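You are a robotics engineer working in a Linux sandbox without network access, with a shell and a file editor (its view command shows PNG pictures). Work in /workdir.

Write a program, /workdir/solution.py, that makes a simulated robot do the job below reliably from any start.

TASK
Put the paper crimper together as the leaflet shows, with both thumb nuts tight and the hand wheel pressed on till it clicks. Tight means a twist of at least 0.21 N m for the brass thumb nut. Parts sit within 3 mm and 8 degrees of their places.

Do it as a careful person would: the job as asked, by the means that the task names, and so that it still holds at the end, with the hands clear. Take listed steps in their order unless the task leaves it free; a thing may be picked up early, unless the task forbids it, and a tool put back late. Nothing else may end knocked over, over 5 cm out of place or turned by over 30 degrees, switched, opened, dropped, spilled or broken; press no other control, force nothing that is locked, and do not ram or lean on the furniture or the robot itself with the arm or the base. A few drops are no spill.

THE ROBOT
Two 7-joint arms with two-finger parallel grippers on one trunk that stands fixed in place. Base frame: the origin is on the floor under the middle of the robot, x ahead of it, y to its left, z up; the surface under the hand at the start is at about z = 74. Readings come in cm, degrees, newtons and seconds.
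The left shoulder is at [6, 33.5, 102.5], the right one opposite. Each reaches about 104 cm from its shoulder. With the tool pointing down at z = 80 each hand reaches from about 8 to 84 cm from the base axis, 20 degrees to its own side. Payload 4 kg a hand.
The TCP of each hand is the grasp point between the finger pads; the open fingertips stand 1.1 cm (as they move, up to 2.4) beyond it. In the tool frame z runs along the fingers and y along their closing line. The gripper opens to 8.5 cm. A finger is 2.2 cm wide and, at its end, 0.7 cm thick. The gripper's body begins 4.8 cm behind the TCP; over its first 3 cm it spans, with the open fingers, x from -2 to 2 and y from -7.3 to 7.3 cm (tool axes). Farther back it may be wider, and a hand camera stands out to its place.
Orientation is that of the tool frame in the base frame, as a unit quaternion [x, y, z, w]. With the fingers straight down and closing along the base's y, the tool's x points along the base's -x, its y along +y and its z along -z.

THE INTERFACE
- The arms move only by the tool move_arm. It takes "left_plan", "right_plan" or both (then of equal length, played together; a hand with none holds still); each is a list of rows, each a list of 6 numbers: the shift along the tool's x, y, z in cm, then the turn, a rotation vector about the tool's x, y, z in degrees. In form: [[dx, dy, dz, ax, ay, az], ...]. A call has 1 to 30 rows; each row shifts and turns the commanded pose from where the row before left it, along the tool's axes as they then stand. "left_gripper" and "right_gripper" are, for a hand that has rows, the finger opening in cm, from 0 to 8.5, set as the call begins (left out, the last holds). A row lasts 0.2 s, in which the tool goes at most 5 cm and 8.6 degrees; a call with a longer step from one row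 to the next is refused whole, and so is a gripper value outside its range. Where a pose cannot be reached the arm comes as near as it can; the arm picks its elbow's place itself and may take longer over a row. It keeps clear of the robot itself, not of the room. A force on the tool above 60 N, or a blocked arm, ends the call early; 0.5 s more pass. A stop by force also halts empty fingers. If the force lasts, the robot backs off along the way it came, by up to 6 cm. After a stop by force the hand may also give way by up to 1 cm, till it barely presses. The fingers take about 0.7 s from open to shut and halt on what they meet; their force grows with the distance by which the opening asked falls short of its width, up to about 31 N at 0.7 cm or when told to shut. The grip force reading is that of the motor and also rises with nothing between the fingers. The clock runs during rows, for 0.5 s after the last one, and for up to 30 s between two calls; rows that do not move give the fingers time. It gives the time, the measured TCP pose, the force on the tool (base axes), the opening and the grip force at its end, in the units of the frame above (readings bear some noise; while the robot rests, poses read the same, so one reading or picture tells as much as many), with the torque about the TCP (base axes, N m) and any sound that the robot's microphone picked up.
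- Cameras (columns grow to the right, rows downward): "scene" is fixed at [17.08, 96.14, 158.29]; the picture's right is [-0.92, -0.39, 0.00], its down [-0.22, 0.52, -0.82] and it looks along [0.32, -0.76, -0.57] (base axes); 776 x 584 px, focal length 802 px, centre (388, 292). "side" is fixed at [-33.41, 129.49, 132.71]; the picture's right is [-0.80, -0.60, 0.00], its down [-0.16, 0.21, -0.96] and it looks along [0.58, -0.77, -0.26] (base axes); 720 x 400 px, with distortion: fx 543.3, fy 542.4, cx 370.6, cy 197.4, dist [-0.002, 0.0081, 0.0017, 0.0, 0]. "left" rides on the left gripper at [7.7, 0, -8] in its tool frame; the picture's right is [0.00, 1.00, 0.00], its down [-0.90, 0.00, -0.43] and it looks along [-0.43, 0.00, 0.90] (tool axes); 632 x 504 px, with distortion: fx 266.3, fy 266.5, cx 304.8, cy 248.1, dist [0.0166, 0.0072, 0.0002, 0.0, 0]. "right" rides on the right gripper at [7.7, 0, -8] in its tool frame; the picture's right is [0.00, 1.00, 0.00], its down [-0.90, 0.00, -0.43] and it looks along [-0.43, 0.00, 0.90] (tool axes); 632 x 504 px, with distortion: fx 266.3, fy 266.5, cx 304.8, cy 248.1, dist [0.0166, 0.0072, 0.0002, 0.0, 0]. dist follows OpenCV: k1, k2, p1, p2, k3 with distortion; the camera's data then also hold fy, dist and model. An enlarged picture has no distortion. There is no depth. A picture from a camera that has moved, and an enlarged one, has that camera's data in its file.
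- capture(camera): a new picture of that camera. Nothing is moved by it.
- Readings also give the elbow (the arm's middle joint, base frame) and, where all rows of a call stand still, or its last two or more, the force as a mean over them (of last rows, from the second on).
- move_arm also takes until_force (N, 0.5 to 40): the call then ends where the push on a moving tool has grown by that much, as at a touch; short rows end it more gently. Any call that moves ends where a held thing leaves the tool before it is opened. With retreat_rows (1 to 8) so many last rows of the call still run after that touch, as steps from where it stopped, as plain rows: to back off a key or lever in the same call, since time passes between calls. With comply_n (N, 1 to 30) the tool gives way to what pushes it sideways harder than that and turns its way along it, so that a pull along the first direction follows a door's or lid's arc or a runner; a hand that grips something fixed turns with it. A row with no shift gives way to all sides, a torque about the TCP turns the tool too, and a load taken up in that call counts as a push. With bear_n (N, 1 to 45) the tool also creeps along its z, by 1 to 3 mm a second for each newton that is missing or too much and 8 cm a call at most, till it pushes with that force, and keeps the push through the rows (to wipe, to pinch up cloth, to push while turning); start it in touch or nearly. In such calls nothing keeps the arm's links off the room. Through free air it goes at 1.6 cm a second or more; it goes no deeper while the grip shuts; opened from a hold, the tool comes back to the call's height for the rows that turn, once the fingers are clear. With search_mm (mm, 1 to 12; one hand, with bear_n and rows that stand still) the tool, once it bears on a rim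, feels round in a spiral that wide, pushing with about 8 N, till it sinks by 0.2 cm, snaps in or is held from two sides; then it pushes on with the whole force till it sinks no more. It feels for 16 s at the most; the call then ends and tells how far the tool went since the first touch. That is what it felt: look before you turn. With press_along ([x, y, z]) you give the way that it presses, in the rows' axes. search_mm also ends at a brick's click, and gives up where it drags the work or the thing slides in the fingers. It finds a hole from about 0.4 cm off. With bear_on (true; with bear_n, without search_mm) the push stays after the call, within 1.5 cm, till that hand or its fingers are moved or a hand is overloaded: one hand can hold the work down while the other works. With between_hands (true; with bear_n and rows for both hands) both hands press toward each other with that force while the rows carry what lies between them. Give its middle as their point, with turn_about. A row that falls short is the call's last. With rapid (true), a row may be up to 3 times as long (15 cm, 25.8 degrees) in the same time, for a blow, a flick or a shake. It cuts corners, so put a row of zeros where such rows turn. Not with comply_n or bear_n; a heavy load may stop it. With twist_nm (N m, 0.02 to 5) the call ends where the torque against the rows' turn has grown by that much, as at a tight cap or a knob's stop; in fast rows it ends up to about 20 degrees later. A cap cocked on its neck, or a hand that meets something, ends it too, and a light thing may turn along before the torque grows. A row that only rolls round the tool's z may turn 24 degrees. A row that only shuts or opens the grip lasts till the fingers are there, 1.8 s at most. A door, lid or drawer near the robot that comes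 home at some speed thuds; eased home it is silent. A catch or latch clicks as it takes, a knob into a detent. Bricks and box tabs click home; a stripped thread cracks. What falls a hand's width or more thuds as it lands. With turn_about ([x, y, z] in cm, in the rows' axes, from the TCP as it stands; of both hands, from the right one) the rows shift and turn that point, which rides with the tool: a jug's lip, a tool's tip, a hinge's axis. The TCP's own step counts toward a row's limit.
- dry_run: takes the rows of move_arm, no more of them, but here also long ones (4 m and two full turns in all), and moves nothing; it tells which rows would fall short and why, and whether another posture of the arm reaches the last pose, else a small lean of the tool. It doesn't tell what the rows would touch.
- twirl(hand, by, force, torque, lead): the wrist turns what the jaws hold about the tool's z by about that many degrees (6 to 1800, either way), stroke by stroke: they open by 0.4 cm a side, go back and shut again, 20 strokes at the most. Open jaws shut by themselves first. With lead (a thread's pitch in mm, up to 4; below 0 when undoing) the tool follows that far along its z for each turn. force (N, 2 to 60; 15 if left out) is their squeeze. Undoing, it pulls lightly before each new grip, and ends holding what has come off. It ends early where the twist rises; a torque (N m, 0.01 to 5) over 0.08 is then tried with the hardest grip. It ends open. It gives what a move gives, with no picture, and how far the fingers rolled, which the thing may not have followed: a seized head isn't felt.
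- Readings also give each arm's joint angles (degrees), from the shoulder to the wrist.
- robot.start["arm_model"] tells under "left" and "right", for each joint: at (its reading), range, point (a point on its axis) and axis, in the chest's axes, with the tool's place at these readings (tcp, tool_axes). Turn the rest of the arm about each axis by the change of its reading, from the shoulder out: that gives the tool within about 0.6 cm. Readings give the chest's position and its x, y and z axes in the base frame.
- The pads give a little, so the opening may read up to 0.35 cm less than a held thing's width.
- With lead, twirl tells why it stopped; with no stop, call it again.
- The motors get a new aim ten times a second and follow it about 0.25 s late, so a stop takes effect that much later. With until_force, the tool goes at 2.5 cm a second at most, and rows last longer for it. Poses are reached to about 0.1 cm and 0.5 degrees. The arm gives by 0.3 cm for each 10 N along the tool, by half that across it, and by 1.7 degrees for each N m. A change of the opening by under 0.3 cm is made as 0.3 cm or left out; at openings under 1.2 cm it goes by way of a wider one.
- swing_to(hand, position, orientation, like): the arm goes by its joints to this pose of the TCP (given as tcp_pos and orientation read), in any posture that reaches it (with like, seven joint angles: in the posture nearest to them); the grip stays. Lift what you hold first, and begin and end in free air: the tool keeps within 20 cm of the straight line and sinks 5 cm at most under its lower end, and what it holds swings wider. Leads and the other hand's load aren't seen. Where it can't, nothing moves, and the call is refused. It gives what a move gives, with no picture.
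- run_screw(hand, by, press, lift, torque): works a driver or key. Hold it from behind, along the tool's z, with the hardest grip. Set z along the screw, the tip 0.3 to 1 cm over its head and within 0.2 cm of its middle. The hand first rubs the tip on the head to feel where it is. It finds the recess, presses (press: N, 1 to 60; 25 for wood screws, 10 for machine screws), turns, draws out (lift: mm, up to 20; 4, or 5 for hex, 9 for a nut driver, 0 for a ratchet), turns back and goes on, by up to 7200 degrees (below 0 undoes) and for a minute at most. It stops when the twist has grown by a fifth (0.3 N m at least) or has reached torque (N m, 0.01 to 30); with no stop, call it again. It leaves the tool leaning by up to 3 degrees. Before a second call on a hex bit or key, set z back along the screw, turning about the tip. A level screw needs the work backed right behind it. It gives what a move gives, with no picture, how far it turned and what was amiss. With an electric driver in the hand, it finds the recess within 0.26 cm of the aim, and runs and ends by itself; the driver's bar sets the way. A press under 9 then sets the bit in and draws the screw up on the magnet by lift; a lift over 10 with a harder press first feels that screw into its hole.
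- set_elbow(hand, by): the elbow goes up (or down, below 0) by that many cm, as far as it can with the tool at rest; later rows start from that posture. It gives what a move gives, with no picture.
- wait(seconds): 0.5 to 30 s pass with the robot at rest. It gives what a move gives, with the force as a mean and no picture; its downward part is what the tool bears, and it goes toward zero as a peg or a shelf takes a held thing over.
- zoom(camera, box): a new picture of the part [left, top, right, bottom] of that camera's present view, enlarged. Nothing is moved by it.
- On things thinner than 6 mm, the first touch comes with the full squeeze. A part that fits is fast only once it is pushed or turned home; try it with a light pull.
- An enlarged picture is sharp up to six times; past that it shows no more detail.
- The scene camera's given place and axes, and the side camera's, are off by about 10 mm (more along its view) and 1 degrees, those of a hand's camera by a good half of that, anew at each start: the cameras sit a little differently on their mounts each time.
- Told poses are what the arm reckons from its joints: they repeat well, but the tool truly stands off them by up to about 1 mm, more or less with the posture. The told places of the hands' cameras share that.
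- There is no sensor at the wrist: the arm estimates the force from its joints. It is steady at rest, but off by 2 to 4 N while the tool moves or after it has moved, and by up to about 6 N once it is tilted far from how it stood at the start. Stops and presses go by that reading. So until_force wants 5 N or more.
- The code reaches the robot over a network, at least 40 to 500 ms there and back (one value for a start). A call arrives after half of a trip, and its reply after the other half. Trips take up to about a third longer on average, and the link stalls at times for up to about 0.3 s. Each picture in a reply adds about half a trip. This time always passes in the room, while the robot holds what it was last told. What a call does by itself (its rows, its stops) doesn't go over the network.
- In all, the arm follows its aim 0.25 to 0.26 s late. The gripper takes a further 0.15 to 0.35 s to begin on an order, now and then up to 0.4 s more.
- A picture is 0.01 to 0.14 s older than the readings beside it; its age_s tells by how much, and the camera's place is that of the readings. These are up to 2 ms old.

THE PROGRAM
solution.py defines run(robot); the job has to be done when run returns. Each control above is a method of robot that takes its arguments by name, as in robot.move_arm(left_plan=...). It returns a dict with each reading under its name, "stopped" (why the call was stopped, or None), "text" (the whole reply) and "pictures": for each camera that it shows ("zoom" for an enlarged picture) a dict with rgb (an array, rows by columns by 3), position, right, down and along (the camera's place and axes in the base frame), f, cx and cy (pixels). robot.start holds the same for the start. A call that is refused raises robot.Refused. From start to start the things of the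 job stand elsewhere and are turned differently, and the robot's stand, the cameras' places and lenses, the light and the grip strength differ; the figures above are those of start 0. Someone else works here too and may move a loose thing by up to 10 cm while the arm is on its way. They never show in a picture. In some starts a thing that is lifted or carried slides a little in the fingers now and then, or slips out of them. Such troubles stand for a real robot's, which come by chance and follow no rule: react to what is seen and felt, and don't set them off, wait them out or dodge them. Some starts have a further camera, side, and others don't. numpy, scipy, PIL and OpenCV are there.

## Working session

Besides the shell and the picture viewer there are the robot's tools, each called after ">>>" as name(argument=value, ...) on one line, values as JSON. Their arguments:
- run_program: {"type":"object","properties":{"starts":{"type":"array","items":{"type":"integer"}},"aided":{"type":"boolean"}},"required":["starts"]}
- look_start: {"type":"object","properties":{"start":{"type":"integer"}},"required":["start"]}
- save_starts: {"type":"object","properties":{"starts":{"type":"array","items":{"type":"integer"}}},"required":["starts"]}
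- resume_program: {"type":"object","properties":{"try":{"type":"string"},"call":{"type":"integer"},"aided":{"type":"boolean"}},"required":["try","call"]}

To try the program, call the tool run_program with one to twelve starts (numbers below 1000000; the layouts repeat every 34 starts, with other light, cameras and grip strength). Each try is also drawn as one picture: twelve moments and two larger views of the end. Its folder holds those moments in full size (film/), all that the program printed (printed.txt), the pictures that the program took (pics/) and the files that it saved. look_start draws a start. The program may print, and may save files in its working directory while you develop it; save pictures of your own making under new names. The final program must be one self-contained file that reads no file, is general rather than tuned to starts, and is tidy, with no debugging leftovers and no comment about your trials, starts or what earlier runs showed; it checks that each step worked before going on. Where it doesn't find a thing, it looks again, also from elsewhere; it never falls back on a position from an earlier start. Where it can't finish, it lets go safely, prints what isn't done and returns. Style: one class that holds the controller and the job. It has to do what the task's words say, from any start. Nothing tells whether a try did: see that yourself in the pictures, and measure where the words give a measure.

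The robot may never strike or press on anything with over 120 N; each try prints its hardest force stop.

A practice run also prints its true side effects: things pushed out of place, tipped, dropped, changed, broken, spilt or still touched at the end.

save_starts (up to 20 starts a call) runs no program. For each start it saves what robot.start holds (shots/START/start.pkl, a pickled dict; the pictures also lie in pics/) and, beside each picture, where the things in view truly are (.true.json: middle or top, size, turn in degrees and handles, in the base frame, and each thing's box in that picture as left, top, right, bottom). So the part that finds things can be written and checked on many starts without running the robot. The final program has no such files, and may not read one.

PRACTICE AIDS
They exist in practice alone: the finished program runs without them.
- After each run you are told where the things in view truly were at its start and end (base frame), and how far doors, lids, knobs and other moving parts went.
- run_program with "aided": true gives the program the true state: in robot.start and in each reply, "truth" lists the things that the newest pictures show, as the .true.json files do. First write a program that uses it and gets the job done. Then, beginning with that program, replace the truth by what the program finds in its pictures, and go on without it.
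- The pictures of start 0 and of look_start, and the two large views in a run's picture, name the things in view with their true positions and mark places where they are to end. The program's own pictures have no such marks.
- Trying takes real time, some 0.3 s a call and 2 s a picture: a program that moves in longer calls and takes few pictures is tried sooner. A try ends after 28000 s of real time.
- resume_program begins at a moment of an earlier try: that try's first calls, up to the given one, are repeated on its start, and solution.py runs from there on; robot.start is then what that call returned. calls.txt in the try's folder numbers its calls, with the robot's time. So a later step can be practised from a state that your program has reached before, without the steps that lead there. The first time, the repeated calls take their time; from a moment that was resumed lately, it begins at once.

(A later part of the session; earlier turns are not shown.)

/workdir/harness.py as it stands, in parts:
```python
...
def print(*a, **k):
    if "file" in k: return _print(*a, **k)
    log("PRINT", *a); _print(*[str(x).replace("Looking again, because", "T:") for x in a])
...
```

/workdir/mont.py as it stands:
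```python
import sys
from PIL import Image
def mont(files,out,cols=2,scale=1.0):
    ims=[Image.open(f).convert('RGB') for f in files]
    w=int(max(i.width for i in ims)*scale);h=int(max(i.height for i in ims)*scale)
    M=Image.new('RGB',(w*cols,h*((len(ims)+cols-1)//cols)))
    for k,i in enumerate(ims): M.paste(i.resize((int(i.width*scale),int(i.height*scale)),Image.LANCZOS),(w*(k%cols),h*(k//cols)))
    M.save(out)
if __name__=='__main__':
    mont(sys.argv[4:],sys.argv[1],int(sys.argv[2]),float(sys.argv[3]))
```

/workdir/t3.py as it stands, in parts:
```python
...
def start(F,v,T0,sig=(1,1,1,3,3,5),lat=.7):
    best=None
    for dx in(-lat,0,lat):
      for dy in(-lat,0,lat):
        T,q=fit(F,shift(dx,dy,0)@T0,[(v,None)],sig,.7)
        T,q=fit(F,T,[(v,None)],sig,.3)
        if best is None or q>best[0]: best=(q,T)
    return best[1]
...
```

```bash
cd /workdir/runs; f(){ sed 's/  */ /g; s/stopped in row/row/; s/; the commanded pose is now the measured one//' | cut -c1-${1:-190}; }; grep -A60 "dev drop nut 19" 017_start5/log.txt | grep -v "^  #" | f | head -24; echo ======; grep -A50 "dev drop nut 16" 017_start9/log.txt | grep -v "^  #" | f | head -24
```

```text
PRINT Looking again, because dev drop nut 19/21 at [ 1. -7. 15.]
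#325 inspect right thumb nut short 0.63 sure 0.31 frame [-0.01 -0.04 0.03 0.01 -0.03 -0.04]
survey ('right', array([ 1.45, -6.63]), 0, 32) {'wheel': 1}
survey ('left', array([ 1.45, -6.63]), 1, 32) {'wheel': 1}
survey ('right', (5, -22), 0) {}
 found [('nut', [2.4, -12.1, 0.8, -0.1, -0.1, -73.0], False)]
#333 CHOOSE right thumb nut right c0.9 w2.7 pick 59/-57/52 l0 put 62/10/66 l0 tcp [-0. -0.8 2.15] cam [0.87 0.5 ] 0.2s
#335 look_again nut True [ 61.97 -18.76 75.53 0. -0.41 -73.13] moved [ 0.07 -0.03 -0.1 -0.22 -0.22 -0.08]
PRINT Looking again, because the nut has left the fingers
#344 inspect right thumb nut short 0.54 sure 0.30 frame [-0.01 -0.04 0.04 0.01 -0.03 -0. ]
survey ('right', array([ 2.52, -12.18]), 0, 32) {}
 found [('nut', [2.2, -12.3, 0.8, -0.2, 0.0, -102.4], False)]
#346 CHOOSE right thumb nut right c0.7 w2.7 pick 58/-56/52 l0 put 62/10/66 l0 tcp [-0. 0.8 2.15] cam [0.87 0.5 ] 0.3s
#348 look_again nut True [ 61.83 -19.02 75.53 0.12 -0.21 -103.22] moved [ 0.11 -0.05 -0.09 -0.29 -0.27 -0.74]
#354 held nut score 0.77 moved [-0.12 0.1 0.35 -0.01 3.37 0.01]
#354 line_up frame [ 0.06 0.02 0. -0.06 -0.01 -0.03] home [ 61.94 -12.7 88.01 179.94 3.39 29.89] off [-0.26 -0.27 1.52 1.87 -3. -0.34]
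#357 held nut score 0.82 moved [-0.01 0. 0.14 -0.02 4.27 0.01]
#357 line_up frame [ 0.03 0.01 0.01 -0.05 -0.01 -0.04] home [ 62.08 -12.61 88.07 179.97 7.67 29.89] off [-0.1 -0.11 0.31 2. -3.68 0.02]
#359 inspect right thumb nut short -0.22 sure 1.14 frame [ 0.03 0.01 0.02 -0.04 -0.01 -0.04]
#362 inspect right thumb nut short -0.13 sure 0.79 frame [ 0.08 0.06 0.08 -0.11 0.19 -0.15]
#365 inspect right thumb nut short -0.28 sure 1.10 frame [ 0.06 0.08 0.03 -0.11 0.15 -0.16]
#365 CHOOSE hand wheel right c0.1 w4.4 pick 60/96/54 l1 put 57/73/55 l0 tcp [-0. -0.4 1.31] cam [0. 1.] 0.6s
#367 look_again wheel True [ 64.9 -37.52 77.15 0.71 0.01 -0.17] moved [-0.02 0.13 0.08 -0.04 0. -0.75]
#373 held wheel score 0.89 moved [ 0.04 0.04 -0.08 0. -0.23 -0.02]
======
PRINT Looking again, because dev drop nut 16/21 at [ 0. -9. 17.]
#346 inspect right thumb nut short -0.15 sure 0.23 frame [ 0.07 -0. 0.04 0. -0.03 -0.01]
survey ('right', array([ 0.87, -8.31]), 0, 32) {'wheel': 1}
survey ('left', array([ 0.87, -8.31]), 1, 32) {'wheel': 1}
survey ('right', (5, -22), 0) {}
 found [('nut', [0.5, -13.9, 0.8, -0.0, -0.2, -90.9], False)]
#354 CHOOSE right thumb nut right c4.1 w2.7 pick 68/-80/70 l0 put 73/155/93 l0 tcp [-0. 0.8 2.15] cam [-1. -0.] 0.4s
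#356 look_again nut True [ 69.9 -10.42 75.53 0.31 -0.44 -90.83] moved [ 0.02 -0.1 -0.11 -0.28 -0.37 -0.08]
#363 held nut score 0.78 moved [ 0.08 -0.11 0.17 -0.01 0.27 0. ]
#363 line_up frame [ 0.03 -0.04 0.05 -0.06 -0.02 -0.09] home [ 70.17 -3.07 87.95 -179.93 0.27 -179.94] off [-0.07 -0.01 1.66 0.07 0.16 0.05]
#368 held nut score 0.78 moved [-0.09 0.07 -0.04 0. -0.09 -0. ]
#368 line_up frame [ 0. -0.03 0.04 -0.06 -0. -0.05] home [ 70.07 -3.13 87.9 -179.94 0.17 -179.9 ] off [ 0.08 -0.02 0.42 -0.28 -0.28 -0.1 ]
#370 inspect right thumb nut short -0.28 sure 1.05 frame [ 0.01 -0.03 0.03 -0.06 -0. -0.09]
#373 inspect right thumb nut short -0.31 sure 1.07 frame [0.1 0.02 0.04 0.03 0.07 0.03]
#376 inspect right thumb nut short -0.29 sure 1.06 frame [ 0.08 0.03 0.03 -0.04 0.03 -0.04]
#376 CHOOSE hand wheel right c0.3 w4.4 pick 66/76/59 l10 put 68/-107/72 l8 tcp [-0. -0.21 1.6 ] cam [ 0. -0.99] 1.1s
#379 look_again wheel True [ 74.94 -27.44 77.14 -0. 0.01 0.08] moved [-0.05 -0.03 0.12 -0.15 -0. -0.18]
#386 held wheel score 0.88 moved [ 0.11 0.09 -0.05 0. 0.04 0.03]
#386 line_up frame [ 0.11 -0.13 0.06 -0.03 -0. -0.15] home [ 69.56 -6.97 83.02 179.99 7.51 -89.97] off [-0.17 -2.61 -0.05 -0.05 -0.2 0.36]
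```

```bash
cd /workdir/runs; f(){ sed 's/  */ /g; s/stopped in row/row/; s/; the commanded pose is now the measured one//' | cut -c1-${1:-190}; }; for s in 13 14; do echo == $s; grep -B3 "fell short" 017_start$s/log.txt | f 230 | head -16; done
```

```text
== 13
#39 look_again wood True [ 46.59 -1.26 75.75 179.98 0.01 177.82] moved [-0. 0.25 -1.04 13.59 -0.19 -0.25]
 #40 t112.4 rplan=30 rgripper=8.5 p[46.37, -1.46, 92.49] F[-1.2, 0.1, -1.1] M[-0.03, -0.18, -0.12] w8.5 g0.0 {'right hand out of reach, approached as far as the arm can': 'row 3 (row 3: joint 6, 7 at its end (1 is at the shoulder)
 #41 t113.9 rplan=5 rgripper=8.5 p[45.06, -1.49, 92.08] F[-0.3, -1.4, -0.9] M[-0.01, 0.1, 0.1] w8.5 g0.1 
PRINT Looking again, because the right arm fell short on its way: None
--
PRINT llow(hand, goal, opening)
 ~~~~~~~~~~~~~~^^^^^^^^^^^^^^^^^^^^^
 File "solution.py", line 876, in follow
 raise RuntimeError(f"the {hand} arm fell short on its way: {self.state['stopped']}")
RuntimeError: the right arm fell short on its way: None
--
 return super().follow(hand, goal, opening)
 ~~~~~~~~~~~~~~^^^^^^^^^^^^^^^^^^^^^
 File "solution.py", line 876, in follow
 raise RuntimeError(f"the {hand} arm fell short on its way: {self.state['stopped']}")
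RuntimeError: the right arm fell short on its way: None
== 14
 #158 t446.1 lplan=30 p[59.93, -0.54, 107.73] F[2.7, 0.5, 1.4] M[0.12, 0.2, -0.15] w3.64 g26.7 
 #159 t450.2 lplan=30 p[52.42, 2.27, 107.84] F[1.4, 2.6, 3.1] M[0.32, 0.2, -0.12] w3.64 g26.6 {'left hand out of reach, approached as far as the arm can': 'row 17 (row 17: joint 6, 7 at its end (1 is at the shoulder); short by 0.3
 #160 t451.1 lplan=7 p[52.23, 2.22, 106.89] F[1.2, 2.7, 3.3] M[0.31, 0.21, -0.02] w3.64 g26.2 {'left hand out of reach, approached as far as the arm can': 'row 1 (row 1: joint 6, 7 at its end (1 is at the shoulder); short by 1.1 c
PRINT Looking again, because the left arm fell short on its way: None
 #161 t452.4 lplan=25 p[52.09, 2.14, 111.01] F[1.0, 2.7, 2.8] M[0.36, 0.15, -0.03] w3.64 g26.8 {'left hand out of reach, approached as far as the arm can': 'row 3 (row 3: joint 6, 7 at its end (1 is at the shoulder); short by 0.3 
PRINT Looking again, because the left arm fell short on its way: None
 #162 t453.4 lplan=23 p[52.1, 2.16, 110.96] F[0.9, 2.7, 2.8] M[0.36, 0.15, -0.02] w3.64 g25.9 {'left hand out of reach, approached as far as the arm can': 'row 1 (row 1: joint 6, 7 at its end (1 is at the shoulder); short by 0.5 c
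PRINT Looking again, because the left arm fell short on its way: None
```

```bash
cd /workdir/runs; grep "out of reach" 017_start*/log.txt | sed 's/  */ /g' | cut -c1-520 | head -8; python3 - <<'E'
import pickle,glob
for s,lim,h in ((13,45,'right'),(14,170,'left')):
    for f in sorted(glob.glob(f'017_start{s}/look_*.pkl')):
        n=int(f[-8:-4])
        if lim-30<n<lim+10:
            st=pickle.load(open(f,'rb'))[1]; print(s,n,st[h+'_joint angles'],st[h+'_tcp_pos'],st[h+'_elbow'])
d=pickle.load(open('../shots/0/start.pkl','rb'))
print([j['range'] for j in d['arm_model']['left']['joints']] if 'joints' in d['arm_model']['left'] else d['arm_model']['left'])
E
cd ..; python3 mont.py v/a.jpg 3 0.66 runs/017_start5/ov_0335* runs/017_start5/ov_0354* runs/017_start5/ov_0359* runs/017_start9/ov_0356* runs/017_start9/ov_0363* runs/017_start9/ov_0370*
```

```text
017_start13/log.txt: #40 t112.4 rplan=30 rgripper=8.5 p[46.37, -1.46, 92.49] F[-1.2, 0.1, -1.1] M[-0.03, -0.18, -0.12] w8.5 g0.0 {'right hand out of reach, approached as far as the arm can': 'row 3 (row 3: joint 6, 7 at its end (1 is at the shoulder); short by 1.2 cm and 0.0 degrees)'}
017_start13/log.txt: #381 t868.5 rplan=16 p[64.34, -10.77, 94.85] F[-1.6, 0.7, -0.2] M[-0.15, -0.1, 0.22] w4.84 g0.1 {'right hand out of reach, approached as far as the arm can': 'row 3 (row 3: joint 1 at its end (1 is at the shoulder); short by 3.6 cm and 0.0 degrees)'}
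017_start14/log.txt: #159 t450.2 lplan=30 p[52.42, 2.27, 107.84] F[1.4, 2.6, 3.1] M[0.32, 0.2, -0.12] w3.64 g26.6 {'left hand out of reach, approached as far as the arm can': 'row 17 (row 17: joint 6, 7 at its end (1 is at the shoulder); short by 0.3 cm and 3.0 degrees)'}
017_start14/log.txt: #160 t451.1 lplan=7 p[52.23, 2.22, 106.89] F[1.2, 2.7, 3.3] M[0.31, 0.21, -0.02] w3.64 g26.2 {'left hand out of reach, approached as far as the arm can': 'row 1 (row 1: joint 6, 7 at its end (1 is at the shoulder); short by 1.1 cm and 0.0 degrees)'}
017_start14/log.txt: #161 t452.4 lplan=25 p[52.09, 2.14, 111.01] F[1.0, 2.7, 2.8] M[0.36, 0.15, -0.03] w3.64 g26.8 {'left hand out of reach, approached as far as the arm can': 'row 3 (row 3: joint 6, 7 at its end (1 is at the shoulder); short by 0.3 cm and 3.0 degrees)'}
017_start14/log.txt: #162 t453.4 lplan=23 p[52.1, 2.16, 110.96] F[0.9, 2.7, 2.8] M[0.36, 0.15, -0.02] w3.64 g25.9 {'left hand out of reach, approached as far as the arm can': 'row 1 (row 1: joint 6, 7 at its end (1 is at the shoulder); short by 0.5 cm and 4.0 degrees)'}
13 16 [-55.3, 6.1, -38.6, 106.5, 4.4, 69.0, 15.0] [36.06, -44.01, 102.13] [7.7, -36.7, 144.4]
13 18 [-55.3, 6.1, -38.6, 106.5, 4.4, 69.0, 15.0] [36.05, -44.01, 102.13] [7.7, -36.7, 144.4]
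13 20 [-55.3, 6.0, -38.6, 106.5, 4.4, 69.0, 15.0] [36.06, -44.02, 102.14] [7.7, -36.7, 144.4]
13 22 [-55.3, 6.0, -38.6, 106.5, 4.4, 69.0, 15.1] [36.04, -44.0, 102.15] [7.7, -36.7, 144.4]
13 25 [-9.7, 47.2, -35.8, 89.4, 31.5, 54.0, -23.0] [56.15, -22.84, 82.18] [36.09, -38.8, 131.4]
13 35 [2.5, 87.2, -97.5, 90.0, 87.5, 97.4, 175.5] [46.55, -1.37, 78.96] [48.02, -32.5, 105.09]
13 39 [3.9, 87.1, -105.9, 88.3, 87.8, 105.7, 175.4] [46.52, -1.38, 83.47] [47.99, -31.49, 105.2]
13 43 [0.9, 48.5, -66.8, 86.4, 62.5, 70.6, -47.6] [54.97, -4.04, 93.71] [37.11, -33.4, 130.81]
13 44 [0.9, 48.5, -66.8, 86.4, 62.5, 70.6, -47.6] [54.97, -4.04, 93.71] [37.11, -33.4, 130.81]
13 46 [0.9, 48.5, -66.9, 86.4, 62.5, 70.7, -47.5] [54.96, -4.01, 93.71] [37.19, -33.4, 130.81]
13 47 [0.9, 48.5, -66.9, 86.4, 62.5, 70.7, -47.5] [54.96, -4.01, 93.71] [37.19, -33.4, 130.81]
13 49 [9.5, 52.1, -62.9, 58.5, 44.7, 90.8, -58.9] [54.42, -1.37, 98.7] [38.61, -28.51, 128.8]
13 52 [-81.9, 39.1, -102.1, 106.4, 38.4, 84.6, -27.7] [35.97, -43.97, 102.04] [8.41, -58.98, 135.48]
14 141 [-25.1, 49.9, -27.2, 83.1, 2.7, 53.7, -13.6] [59.0, 32.57, 81.92] [34.68, 47.1, 129.79]
14 148 [24.6, 69.8, -48.8, 23.6, 50.2, 87.7, 137.5] [69.29, -4.28, 89.47] [42.11, 17.3, 117.5]
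14 155 [23.7, 69.6, -47.2, 27.2, 49.0, 85.3, 133.9] [69.13, -3.93, 87.97] [42.3, 17.88, 117.6]
14 157 [23.4, 69.4, -47.3, 27.7, 48.7, 85.0, 134.8] [69.1, -3.92, 87.98] [42.31, 18.11, 117.7]
{'at': [-0.47, 23.18, -43.04, 83.33, 15.79, 79.61, 136.96], 'range': [[-175.0, 175.0], [-126.0, 126.0], [-175.0, 175.0], [2.0, 145.0], [-175.0, 175.0], [-117.0, 117.0], [-175.0, 175.0]], 'point': [[6.0, 33.0, -12.84], [6.0, 33.54, 0.0], [14.27, 34.24, 19.34], [22.15, 33.84, 38.85], [36.74, 19.36, 35.29], [44.34, 12.23, 33.4], [44.33, 12.19, 16.65]], 'axis': [[0.0, 0.0, -1.0], [-0.0081, 1.0, 0.0], [0.3936, 0.0032, 0.9193], [0.6214, 0.736, -0.2686], [0.7186, -0.6721, -0.1789], [0.6829, 0.7305, -0.001], [0.0005, -0.0018, -1.0]], 'slides': [False, False, False, False, False, False, False], 'tcp': [44.34, 12.16, 2.45], 'tool_axes': [[-1.0, 0.0006, -0.0005], [0.0006, 1.0, -0.0018], [0.0005, -0.0018, -1.0]]}
```

View /workdir/v/a.jpg

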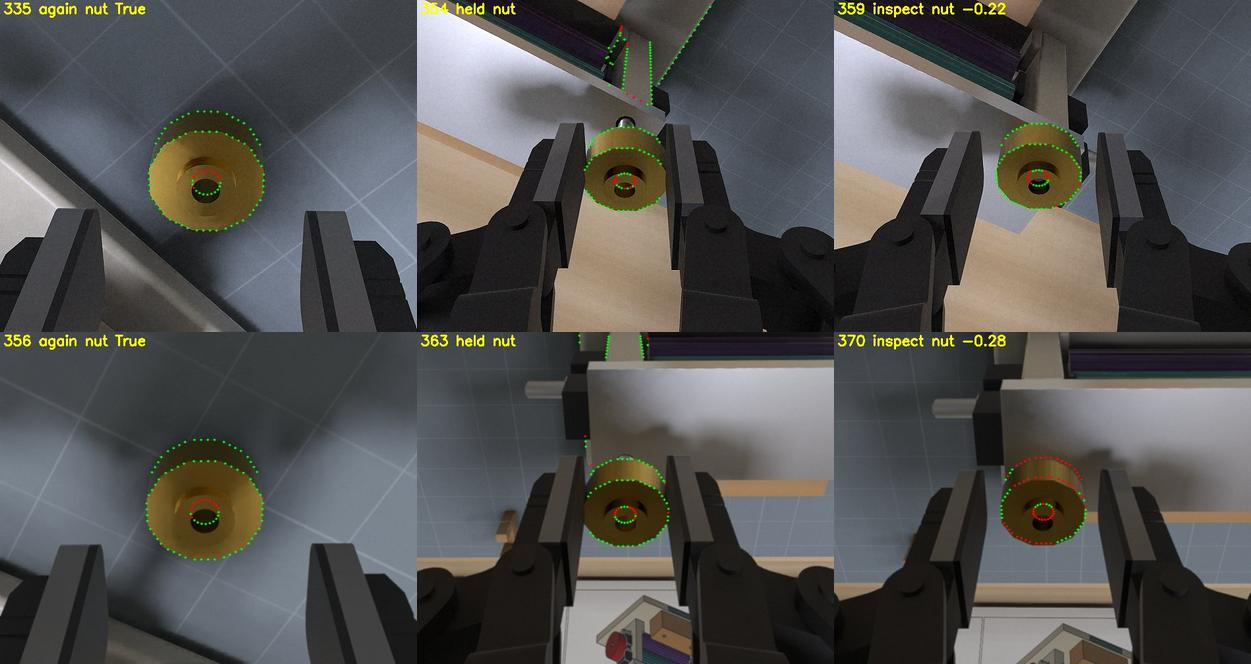

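```bash
cd /workdir; ls; wc -l src/*.py harness.py build.py; cat build.py; cat ed.py
```

```text
build.py
cal008.pkl
dev.py
ed.py
exp1.py
exp2.py
exp3.py
harness.py
lib0.py
mont.py
o1.txt
o2.txt
pics
runs
shots
solution.py
src
src_012
start0
t1.py
t10.py
t11.py
t12.py
t13.py
t14.py
t15.py
t2.py
t3.py
t4.py
t5.py
t6.py
t7.py
t8.py
t9.py
v
  174 src/a_geom.py
  120 src/b_vision.py
  116 src/c_robot.py
  147 src/d_parts.py
  189 src/e_find.py
  599 src/f_job.py
  110 harness.py
   11 build.py
 1466 total
import sys,glob,base64
src=''.join(open(f).read() for f in sorted(glob.glob('/workdir/src/*.py')))
a=sys.argv[1:]
if a[:1]!=['final']:
    src+=open('/workdir/harness.py').read()
    if len(a)>=2 and a[0]!='-':
        st=open(glob.glob(f'/workdir/runs/{a[0]}*/state_{int(a[1]):04d}.pkl')[0],'rb').read()
        src+=f"RESUME_CALL, RESUME = {a[1]}, {base64.b64encode(st)!r}\n"
    else: src+="RESUME_CALL, RESUME = 0, None\n"
    if len(a)>2: src+=a[2]+"\n"
compile(src,'s','exec'); open('/workdir/solution.py','w').write(src)
R,D,F,J,V,G='src/c_robot.py','src/d_parts.py','src/e_find.py','src/f_job.py','src/b_vision.py','src/a_geom.py'
def sub(f,a,b,n=1):
    s=open(f).read(); assert s.count(a)>=1,(f,a); open(f,'w').write(s.replace(a,b) if n==0 else s.replace(a,b,n))
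def between(f,a,b,new):
    s=open(f).read(); i=s.index(a); j=s.index(b,i); open(f,'w').write(s[:i]+new+s[j:])
```

```bash
cd /workdir; cat src/a_geom.py src/b_vision.py
```

```text
from functools import cache
from itertools import product
from types import SimpleNamespace as Record

import cv2
import numpy as np
from scipy.optimize import least_squares
from scipy.spatial import ConvexHull
from scipy.spatial.transform import Rotation

EX, EY, EZ = np.eye(3)


# ---------------------------------------------------------------- poses (4 x 4, cm)

def pose(position=(0, 0, 0), rotation=np.eye(3)):
    T = np.eye(4)
    T[:3, :3], T[:3, 3] = rotation, position
    return T


def shift(x=0.0, y=0.0, z=0.0):
    return pose((x, y, z))


def turn(axis, degrees):
    return pose(rotation=Rotation.from_rotvec(np.radians(degrees) * np.asarray(axis, float)).as_matrix())


def inverse(T):
    return pose(-T[:3, :3].T @ T[:3, 3], T[:3, :3].T)


def apply(T, points):
    return np.asarray(points, float) @ T[:3, :3].T + T[:3, 3]


def nudged(T, twist):
    """T shifted by twist[:3] and turned about its own origin by twist[3:] (radians), in the outer axes."""
    return pose(T[:3, 3] + twist[:3], Rotation.from_rotvec(twist[3:]).as_matrix() @ T[:3, :3])


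def offset(A, B):
    """The twist that nudges A onto B."""
    return np.r_[B[:3, 3] - A[:3, 3], Rotation.from_matrix(B[:3, :3] @ A[:3, :3].T).as_rotvec()]


def gap(A, B):
    """Distance (cm) and angle (degrees) between two poses."""
    twist = offset(A, B)
    return np.linalg.norm(twist[:3]), np.degrees(np.linalg.norm(twist[3:]))


def unit(v):
    return v / np.maximum(np.linalg.norm(v, axis=-1, keepdims=True), 1e-12)


def dot(a, b):
    return (a * b).sum(-1)


# ---------------------------------------------------------------- shapes

def box(xs, ys, zs, rounding=0.0):
    low, high = np.sort(np.array([xs, ys, zs], float), axis=1).T
    return Record(kind="box", low=low, high=high, rounding=rounding,
                  planes=np.r_[np.c_[np.eye(3), -high], np.c_[-np.eye(3), low]])


def rod(start, end, radius, sides=0):
    """A cylinder, or a prism with that many sides and its corners at the radius."""
    start, end = np.array(start, float), np.array(end, float)
    axis = unit(end - start)
    u = unit(np.cross(axis, EZ if abs(axis[2]) < 0.9 else EY))
    v = np.cross(axis, u)
    n = sides or 12
    angles = np.arange(n) * 2 * np.pi / n
    normals = np.outer(np.cos(angles), u) + np.outer(np.sin(angles), v)
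    planes = np.r_[np.c_[normals, -normals @ start - radius * np.cos(np.pi / n)],
                   [[*axis, -axis @ end], [*-axis, axis @ start]]]
    return Record(kind="rod", start=start, end=end, axis=axis, u=u, v=v, radius=radius, sides=sides,
                  normals=normals, planes=planes)


def hull(planes):
    """Convex bodies, each given by its planes, packed for distance and sight tests."""
    return Record(planes=np.concatenate(planes), starts=np.cumsum([0] + [len(p) for p in planes[:-1]]))


def placed(shape, T, margin=0.0):
    """The planes of a shape's solids at a pose, grown by a margin."""
    back = inverse(T)
    return [solid.planes @ back - [0, 0, 0, margin] for solid in shape.solids]


def distance(bodies, points):
    """How far each point is outside the nearest body; below zero inside it."""
    heights = points @ bodies.planes[:, :3].T + bodies.planes[:, 3]
    return np.maximum.reduceat(heights, bodies.starts, axis=-1).min(-1)


def clearance(body, poses, world):
    """For each pose of a body, the room that is left between it and the world."""
    turns, places = poses[:, :3, :3], poses[:, None, :3, 3]
    room = distance(world.bodies, body.points @ turns.transpose(0, 2, 1) + places).min(1)
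    if len(world.points) and room.max() > 0:
        room = np.minimum(room, distance(body.bodies, (world.points - places) @ turns).min(1))
    return room


def hidden(bodies, points, eye):
    """Whether a body lies between each point and the eye."""
    a = points @ bodies.planes[:, :3].T + bodies.planes[:, 3]
    b = bodies.planes[:, :3] @ eye + bodies.planes[:, 3]
    t = a / np.where(np.abs(a - b) < 1e-9, 1e-9, a - b)
    enter = np.maximum.reduceat(np.where(a > 0, np.where(b > 0, 2, t), 0), bodies.starts, axis=1)
    leave = np.minimum.reduceat(np.where((a <= 0) & (b > 0), t, 1), bodies.starts, axis=1)
    return (enter < leave).any(1)


def line_marks(start, end, a, b, rounding, step):
    """Marks along an edge between two faces: rows of place, tangent, both face normals and rounding."""
    length = np.linalg.norm(end - start)
    n = max(1, round(length / step))
    points = start + np.outer((np.arange(n) + 0.75) / (n + 0.5), end - start)
    return np.c_[points, np.tile(np.r_[(end - start) / length, a, b, rounding], (n, 1))]


def ring_marks(centre, normal, radius, step, hole=False):
    """Marks round the rim of a disc or of a hole."""
    ring = rod(centre, np.add(centre, normal), radius)
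    n = max(12, round(2 * np.pi * radius / step))
    angles = np.arange(n) * 2 * np.pi / n
    out = np.outer(np.cos(angles), ring.u) + np.outer(np.sin(angles), ring.v)
    face = np.tile(ring.axis, (n, 1))
    return np.c_[centre + radius * out, np.cross(face, out), face, face if hole else out, np.zeros(n)]


def solid_marks(solid, step):
    if solid.kind == "box":
        for k in range(3):
            i, j = (k + 1) % 3, (k + 2) % 3
            for si, sj in ((-1, -1), (-1, 1), (1, -1), (1, 1)):
                a, b = si * np.eye(3)[i], sj * np.eye(3)[j]
                start = np.where(a + b > 0, solid.high, solid.low)
                end = np.where(np.eye(3)[k] > 0, solid.high, start)
                yield line_marks(start, end, a, b, solid.rounding, step)
        return
    for centre, normal in ((solid.start, -solid.axis), (solid.end, solid.axis)):
        if not solid.sides:
            yield ring_marks(centre, normal, solid.radius, step)
            continue
        for side in solid.normals:
            middle = centre + side * solid.radius * np.cos(np.pi / solid.sides)
            half = np.cross(normal, side) * solid.radius * np.sin(np.pi / solid.sides)
            yield line_marks(middle - half, middle + half, normal, side, 0, step)
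    for a, b in zip(solid.normals[:solid.sides], np.roll(solid.normals, 1, axis=0)):
        corner = unit(a + b) * solid.radius
        yield line_marks(solid.start + corner, solid.end + corner, a, b, 0, step)


def shape(solids, holes=(), step=0.4):
    """A rigid thing: convex solids, with marks on the edges where its surface folds outward."""
    bodies = hull([solid.planes for solid in solids])
    marks = np.concatenate([m for solid in solids for m in solid_marks(solid, step)])
    P, A, B = marks[:, :3], marks[:, 6:9], marks[:, 9:12]
    marks = marks[(distance(bodies, P + 0.02 * A - 0.05 * B) > 0) & (distance(bodies, P + 0.02 * B - 0.05 * A) > 0)]
    corners = marks[:, :3]
    marks = np.concatenate([marks] + [ring_marks(np.array(c, float), n, r, step / 2, True) for c, n, r in holes])
    core = hull([solid.planes + [0, 0, 0, 0.03 + 0.3 * getattr(solid, "rounding", 0)] for solid in solids])
    flanks = [np.linspace(solid.start, solid.end, 9) + solid.radius * side
              for solid in solids if solid.kind == "rod" and solid.radius > 0.5 for side in solid.normals]
    return Record(solids=solids, marks=marks, corners=corners, skin=np.concatenate([corners] + flanks), core=core, step=step,
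                  radius=np.linalg.norm(corners, axis=1).max())


# ---------------------------------------------------------------- fitting shapes to pictures

def project(view, points):
    local = apply(inverse(view.camera), points)
    return local[..., :2] / np.maximum(local[..., 2:], 1e-3) * view.f + view.centre


def cast(view, pixels, height):
    """Where the rays through pixels meet the level plane at that height."""
    rays = np.c_[(np.atleast_2d(pixels) - view.centre) / view.f, np.ones(len(np.atleast_2d(pixels)))]
    rays = rays @ view.camera[:3, :3].T
    return view.camera[:3, 3] + rays * ((height - view.camera[2, 3]) / np.minimum(rays[:, 2:], -1e-3))


def sample(image, pixels):
    flat = pixels.reshape(len(pixels), -1, 2).astype(np.float32)
    values = cv2.remap(image, flat, None, cv2.INTER_LINEAR, borderMode=cv2.BORDER_REPLICATE)
    return values.reshape(pixels.shape[:-1] + image.shape[2:])


def outline(form, T, view, blockers=None, most=2000):
    """The points of a shape's edges that a view shows, with their outward directions in the picture."""
    eye = apply(inverse(T), view.camera[:3, 3])
    P, tangent, A, B, rounding = np.split(form.marks, [3, 6, 9, 12], axis=1)
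    ray = unit(eye - P)
    facing = np.c_[dot(A, ray), dot(B, ray)]
    rim = facing.min(1) < 0
    across = unit(np.cross(tangent, ray))
    across *= np.sign(dot(across, A + B))[:, None]
    P = P + rounding * (np.where(rim[:, None], across, unit(A + B)) - A - B)
    sharp = (dot(A, B) < 0.5) | (dot(A, B) > 0.999)
    keep = (facing.max(1) > 0.02) & (rim | sharp & (facing.min(1) > 0.06))
    rows = [np.c_[P, tangent, across, rim][keep]]
    for solid in form.solids:
        if solid.kind == "rod" and not solid.sides:
            toward = eye - solid.start - solid.axis * ((eye - solid.start) @ solid.axis)
            c = min(solid.radius / np.linalg.norm(toward), 1.0)
            line = line_marks(solid.start, solid.end, EZ, EZ, 0, form.step)[:, :6]
            for side in (-1, 1):
                out = c * unit(toward) + side * np.sqrt(1 - c * c) * np.cross(solid.axis, unit(toward))
                rows.append(np.c_[line[:, :3] + solid.radius * out, line[:, 3:], np.tile([*out, 1], (len(line), 1))])
    rows = np.concatenate(rows)
    rows = rows[::len(rows) // most + 1]
    rows = rows[~hidden(form.core, rows[:, :3], eye)]
    points = apply(T, rows[:, :3])
    pixels = project(view, points)
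    along = project(view, apply(T, rows[:, :3] + 0.01 * rows[:, 3:6])) - pixels
    outward = project(view, apply(T, rows[:, :3] + 0.01 * rows[:, 6:9])) - pixels
    normals = unit(along[:, ::-1] * [1, -1])
    normals *= np.where(dot(normals, outward) < 0, -1, 1)[:, None]
    depth = (points - view.camera[:3, 3]) @ view.camera[:3, 2]
    keep = ((pixels > 4) & (pixels < np.array(view.rgb.shape[1::-1]) - 5)).all(1) & (depth > 2)
    keep &= np.linalg.norm(along, axis=1) * depth / view.f > 0.0025
    if blockers is not None and keep.any():
        keep[keep] = ~hidden(blockers, points[keep], view.camera[:3, 3])
    return Record(points=points[keep], pixels=pixels[keep], normals=normals[keep], rim=rows[keep, 9] > 0,
                  scale=view.f / depth[keep], share=keep.sum() / max(len(keep), 1))


def match_edges(view, seen, reach):
    """For each outline point, how far along its normal (px) the likeliest edge lies, and how clear that is."""
    span = np.maximum(reach * seen.scale, 2.5)
    stride = max(1.0, span.max() / 16)
    steps = np.arange(-np.ceil(span.max() / stride) - 2, np.ceil(span.max() / stride) + 3) * stride
    sideways = seen.normals[:, ::-1] * [1, -1] * np.clip(0.05 * seen.scale, 0.8, 3)[:, None]
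    grid = (seen.pixels[:, None, None] + steps[None, :, None, None] * seen.normals[:, None, None]
            + np.arange(-2, 3)[None, None, :, None] * sideways[:, None, None])
    profile = sample(view.smooth, grid).mean(2)
    slope = np.linalg.norm(profile[:, 2:] - profile[:, :-2], axis=2)
    left, middle, right = slope[:, :-2], slope[:, 1:-1], slope[:, 2:]
    place = steps[2:-2] + stride * 0.5 * (right - left) / np.maximum(2 * middle - left - right, 1e-6)
    clarity = np.where((middle >= left) & (middle > right), middle / (middle + 0.05), 0)
    merit = clarity ** 2 * np.exp(-0.5 * (place / (0.7 * span[:, None])) ** 2)
    best = (np.arange(len(merit)), merit.argmax(1))
    return np.where(merit[best] > 0, place[best], 0), np.where(merit[best] > 0, clarity[best], 0), span


def edge_equations(form, T, view, blockers, reach):
    """Weighted equations (cm) that pull a shape's outline onto a picture's edges, or None if it isn't in sight."""
    seen = outline(form, T, view, blockers)
    if len(seen.points) < 6:
        return None
    miss, clarity, span = match_edges(view, seen, reach)
    local = apply(inverse(view.camera), seen.points)
    pull = np.c_[seen.normals, -dot(seen.normals, local[:, :2]) / local[:, 2]] @ view.camera[:3, :3].T
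    weight = clarity * np.where(seen.rim, 1, 0.7) / np.sqrt(1 + (miss / (0.35 * span)) ** 2)
    weight /= np.maximum(0.03, 0.25 * span / seen.scale)
    close = np.abs(miss) < np.maximum(1.2, 0.05 * seen.scale)
    return Record(points=seen.points, pull=pull * weight[:, None], miss=miss / seen.scale * weight,
                  agree=close * np.minimum(1, clarity / 0.5), rim=seen.rim)


def stiffness(sigmas):
    """Weights of a prior, from its spreads along three axes (cm) and about them (degrees)."""
    return np.diag(1 / (np.array(sigmas, float) * np.repeat([1, np.pi / 180], 3)) ** 2)


def fit(form, T, view, blockers=None, sigmas=(1, 1, 1, 15, 15, 15), reach=0.5, axes=np.eye(3)):
    """Refine a pose on a picture's edges. Gives it with the share of its edges that the picture bears out."""
    spin = np.kron(np.eye(2), axes)
    prior, guess = spin @ stiffness(sigmas) @ spin.T, T
    for width in np.r_[np.geomspace(reach, min(reach, 0.08), 7), 0.06, 0.06]:
        equations = edge_equations(form, T, view, blockers, width)
        if equations is None:
            return T, 0.0
        J = np.c_[equations.pull, np.cross(equations.points - T[:3, 3], equations.pull)]
        damping = stiffness([width] * 3 + [40 * width] * 3)
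        T = nudged(T, np.linalg.solve(prior + damping + J.T @ J, prior @ offset(T, guess) + J.T @ equations.miss))
    return T, float(equations.agree.mean())


def make_view(picture, correction=np.eye(4)):
    axes = Rotation.from_matrix(np.array([picture["right"], picture["down"], picture["along"]]).T).as_matrix()
    told, rgb = pose(picture["position"], axes), np.asarray(picture["rgb"], np.float32)
    logs = np.log(cv2.GaussianBlur(rgb, (0, 0), 1.5) + 4)
    return Record(told=told, camera=told @ correction, f=picture["f"], centre=np.array([picture["cx"], picture["cy"]]) - 0.5,
                  rgb=rgb, smooth=cv2.GaussianBlur(np.sqrt(rgb / 255), (0, 0), 0.8),
                  tint=logs[..., [0, 2, 1]] - logs[..., 1:2] * np.float32([1, 1, 0]))
```

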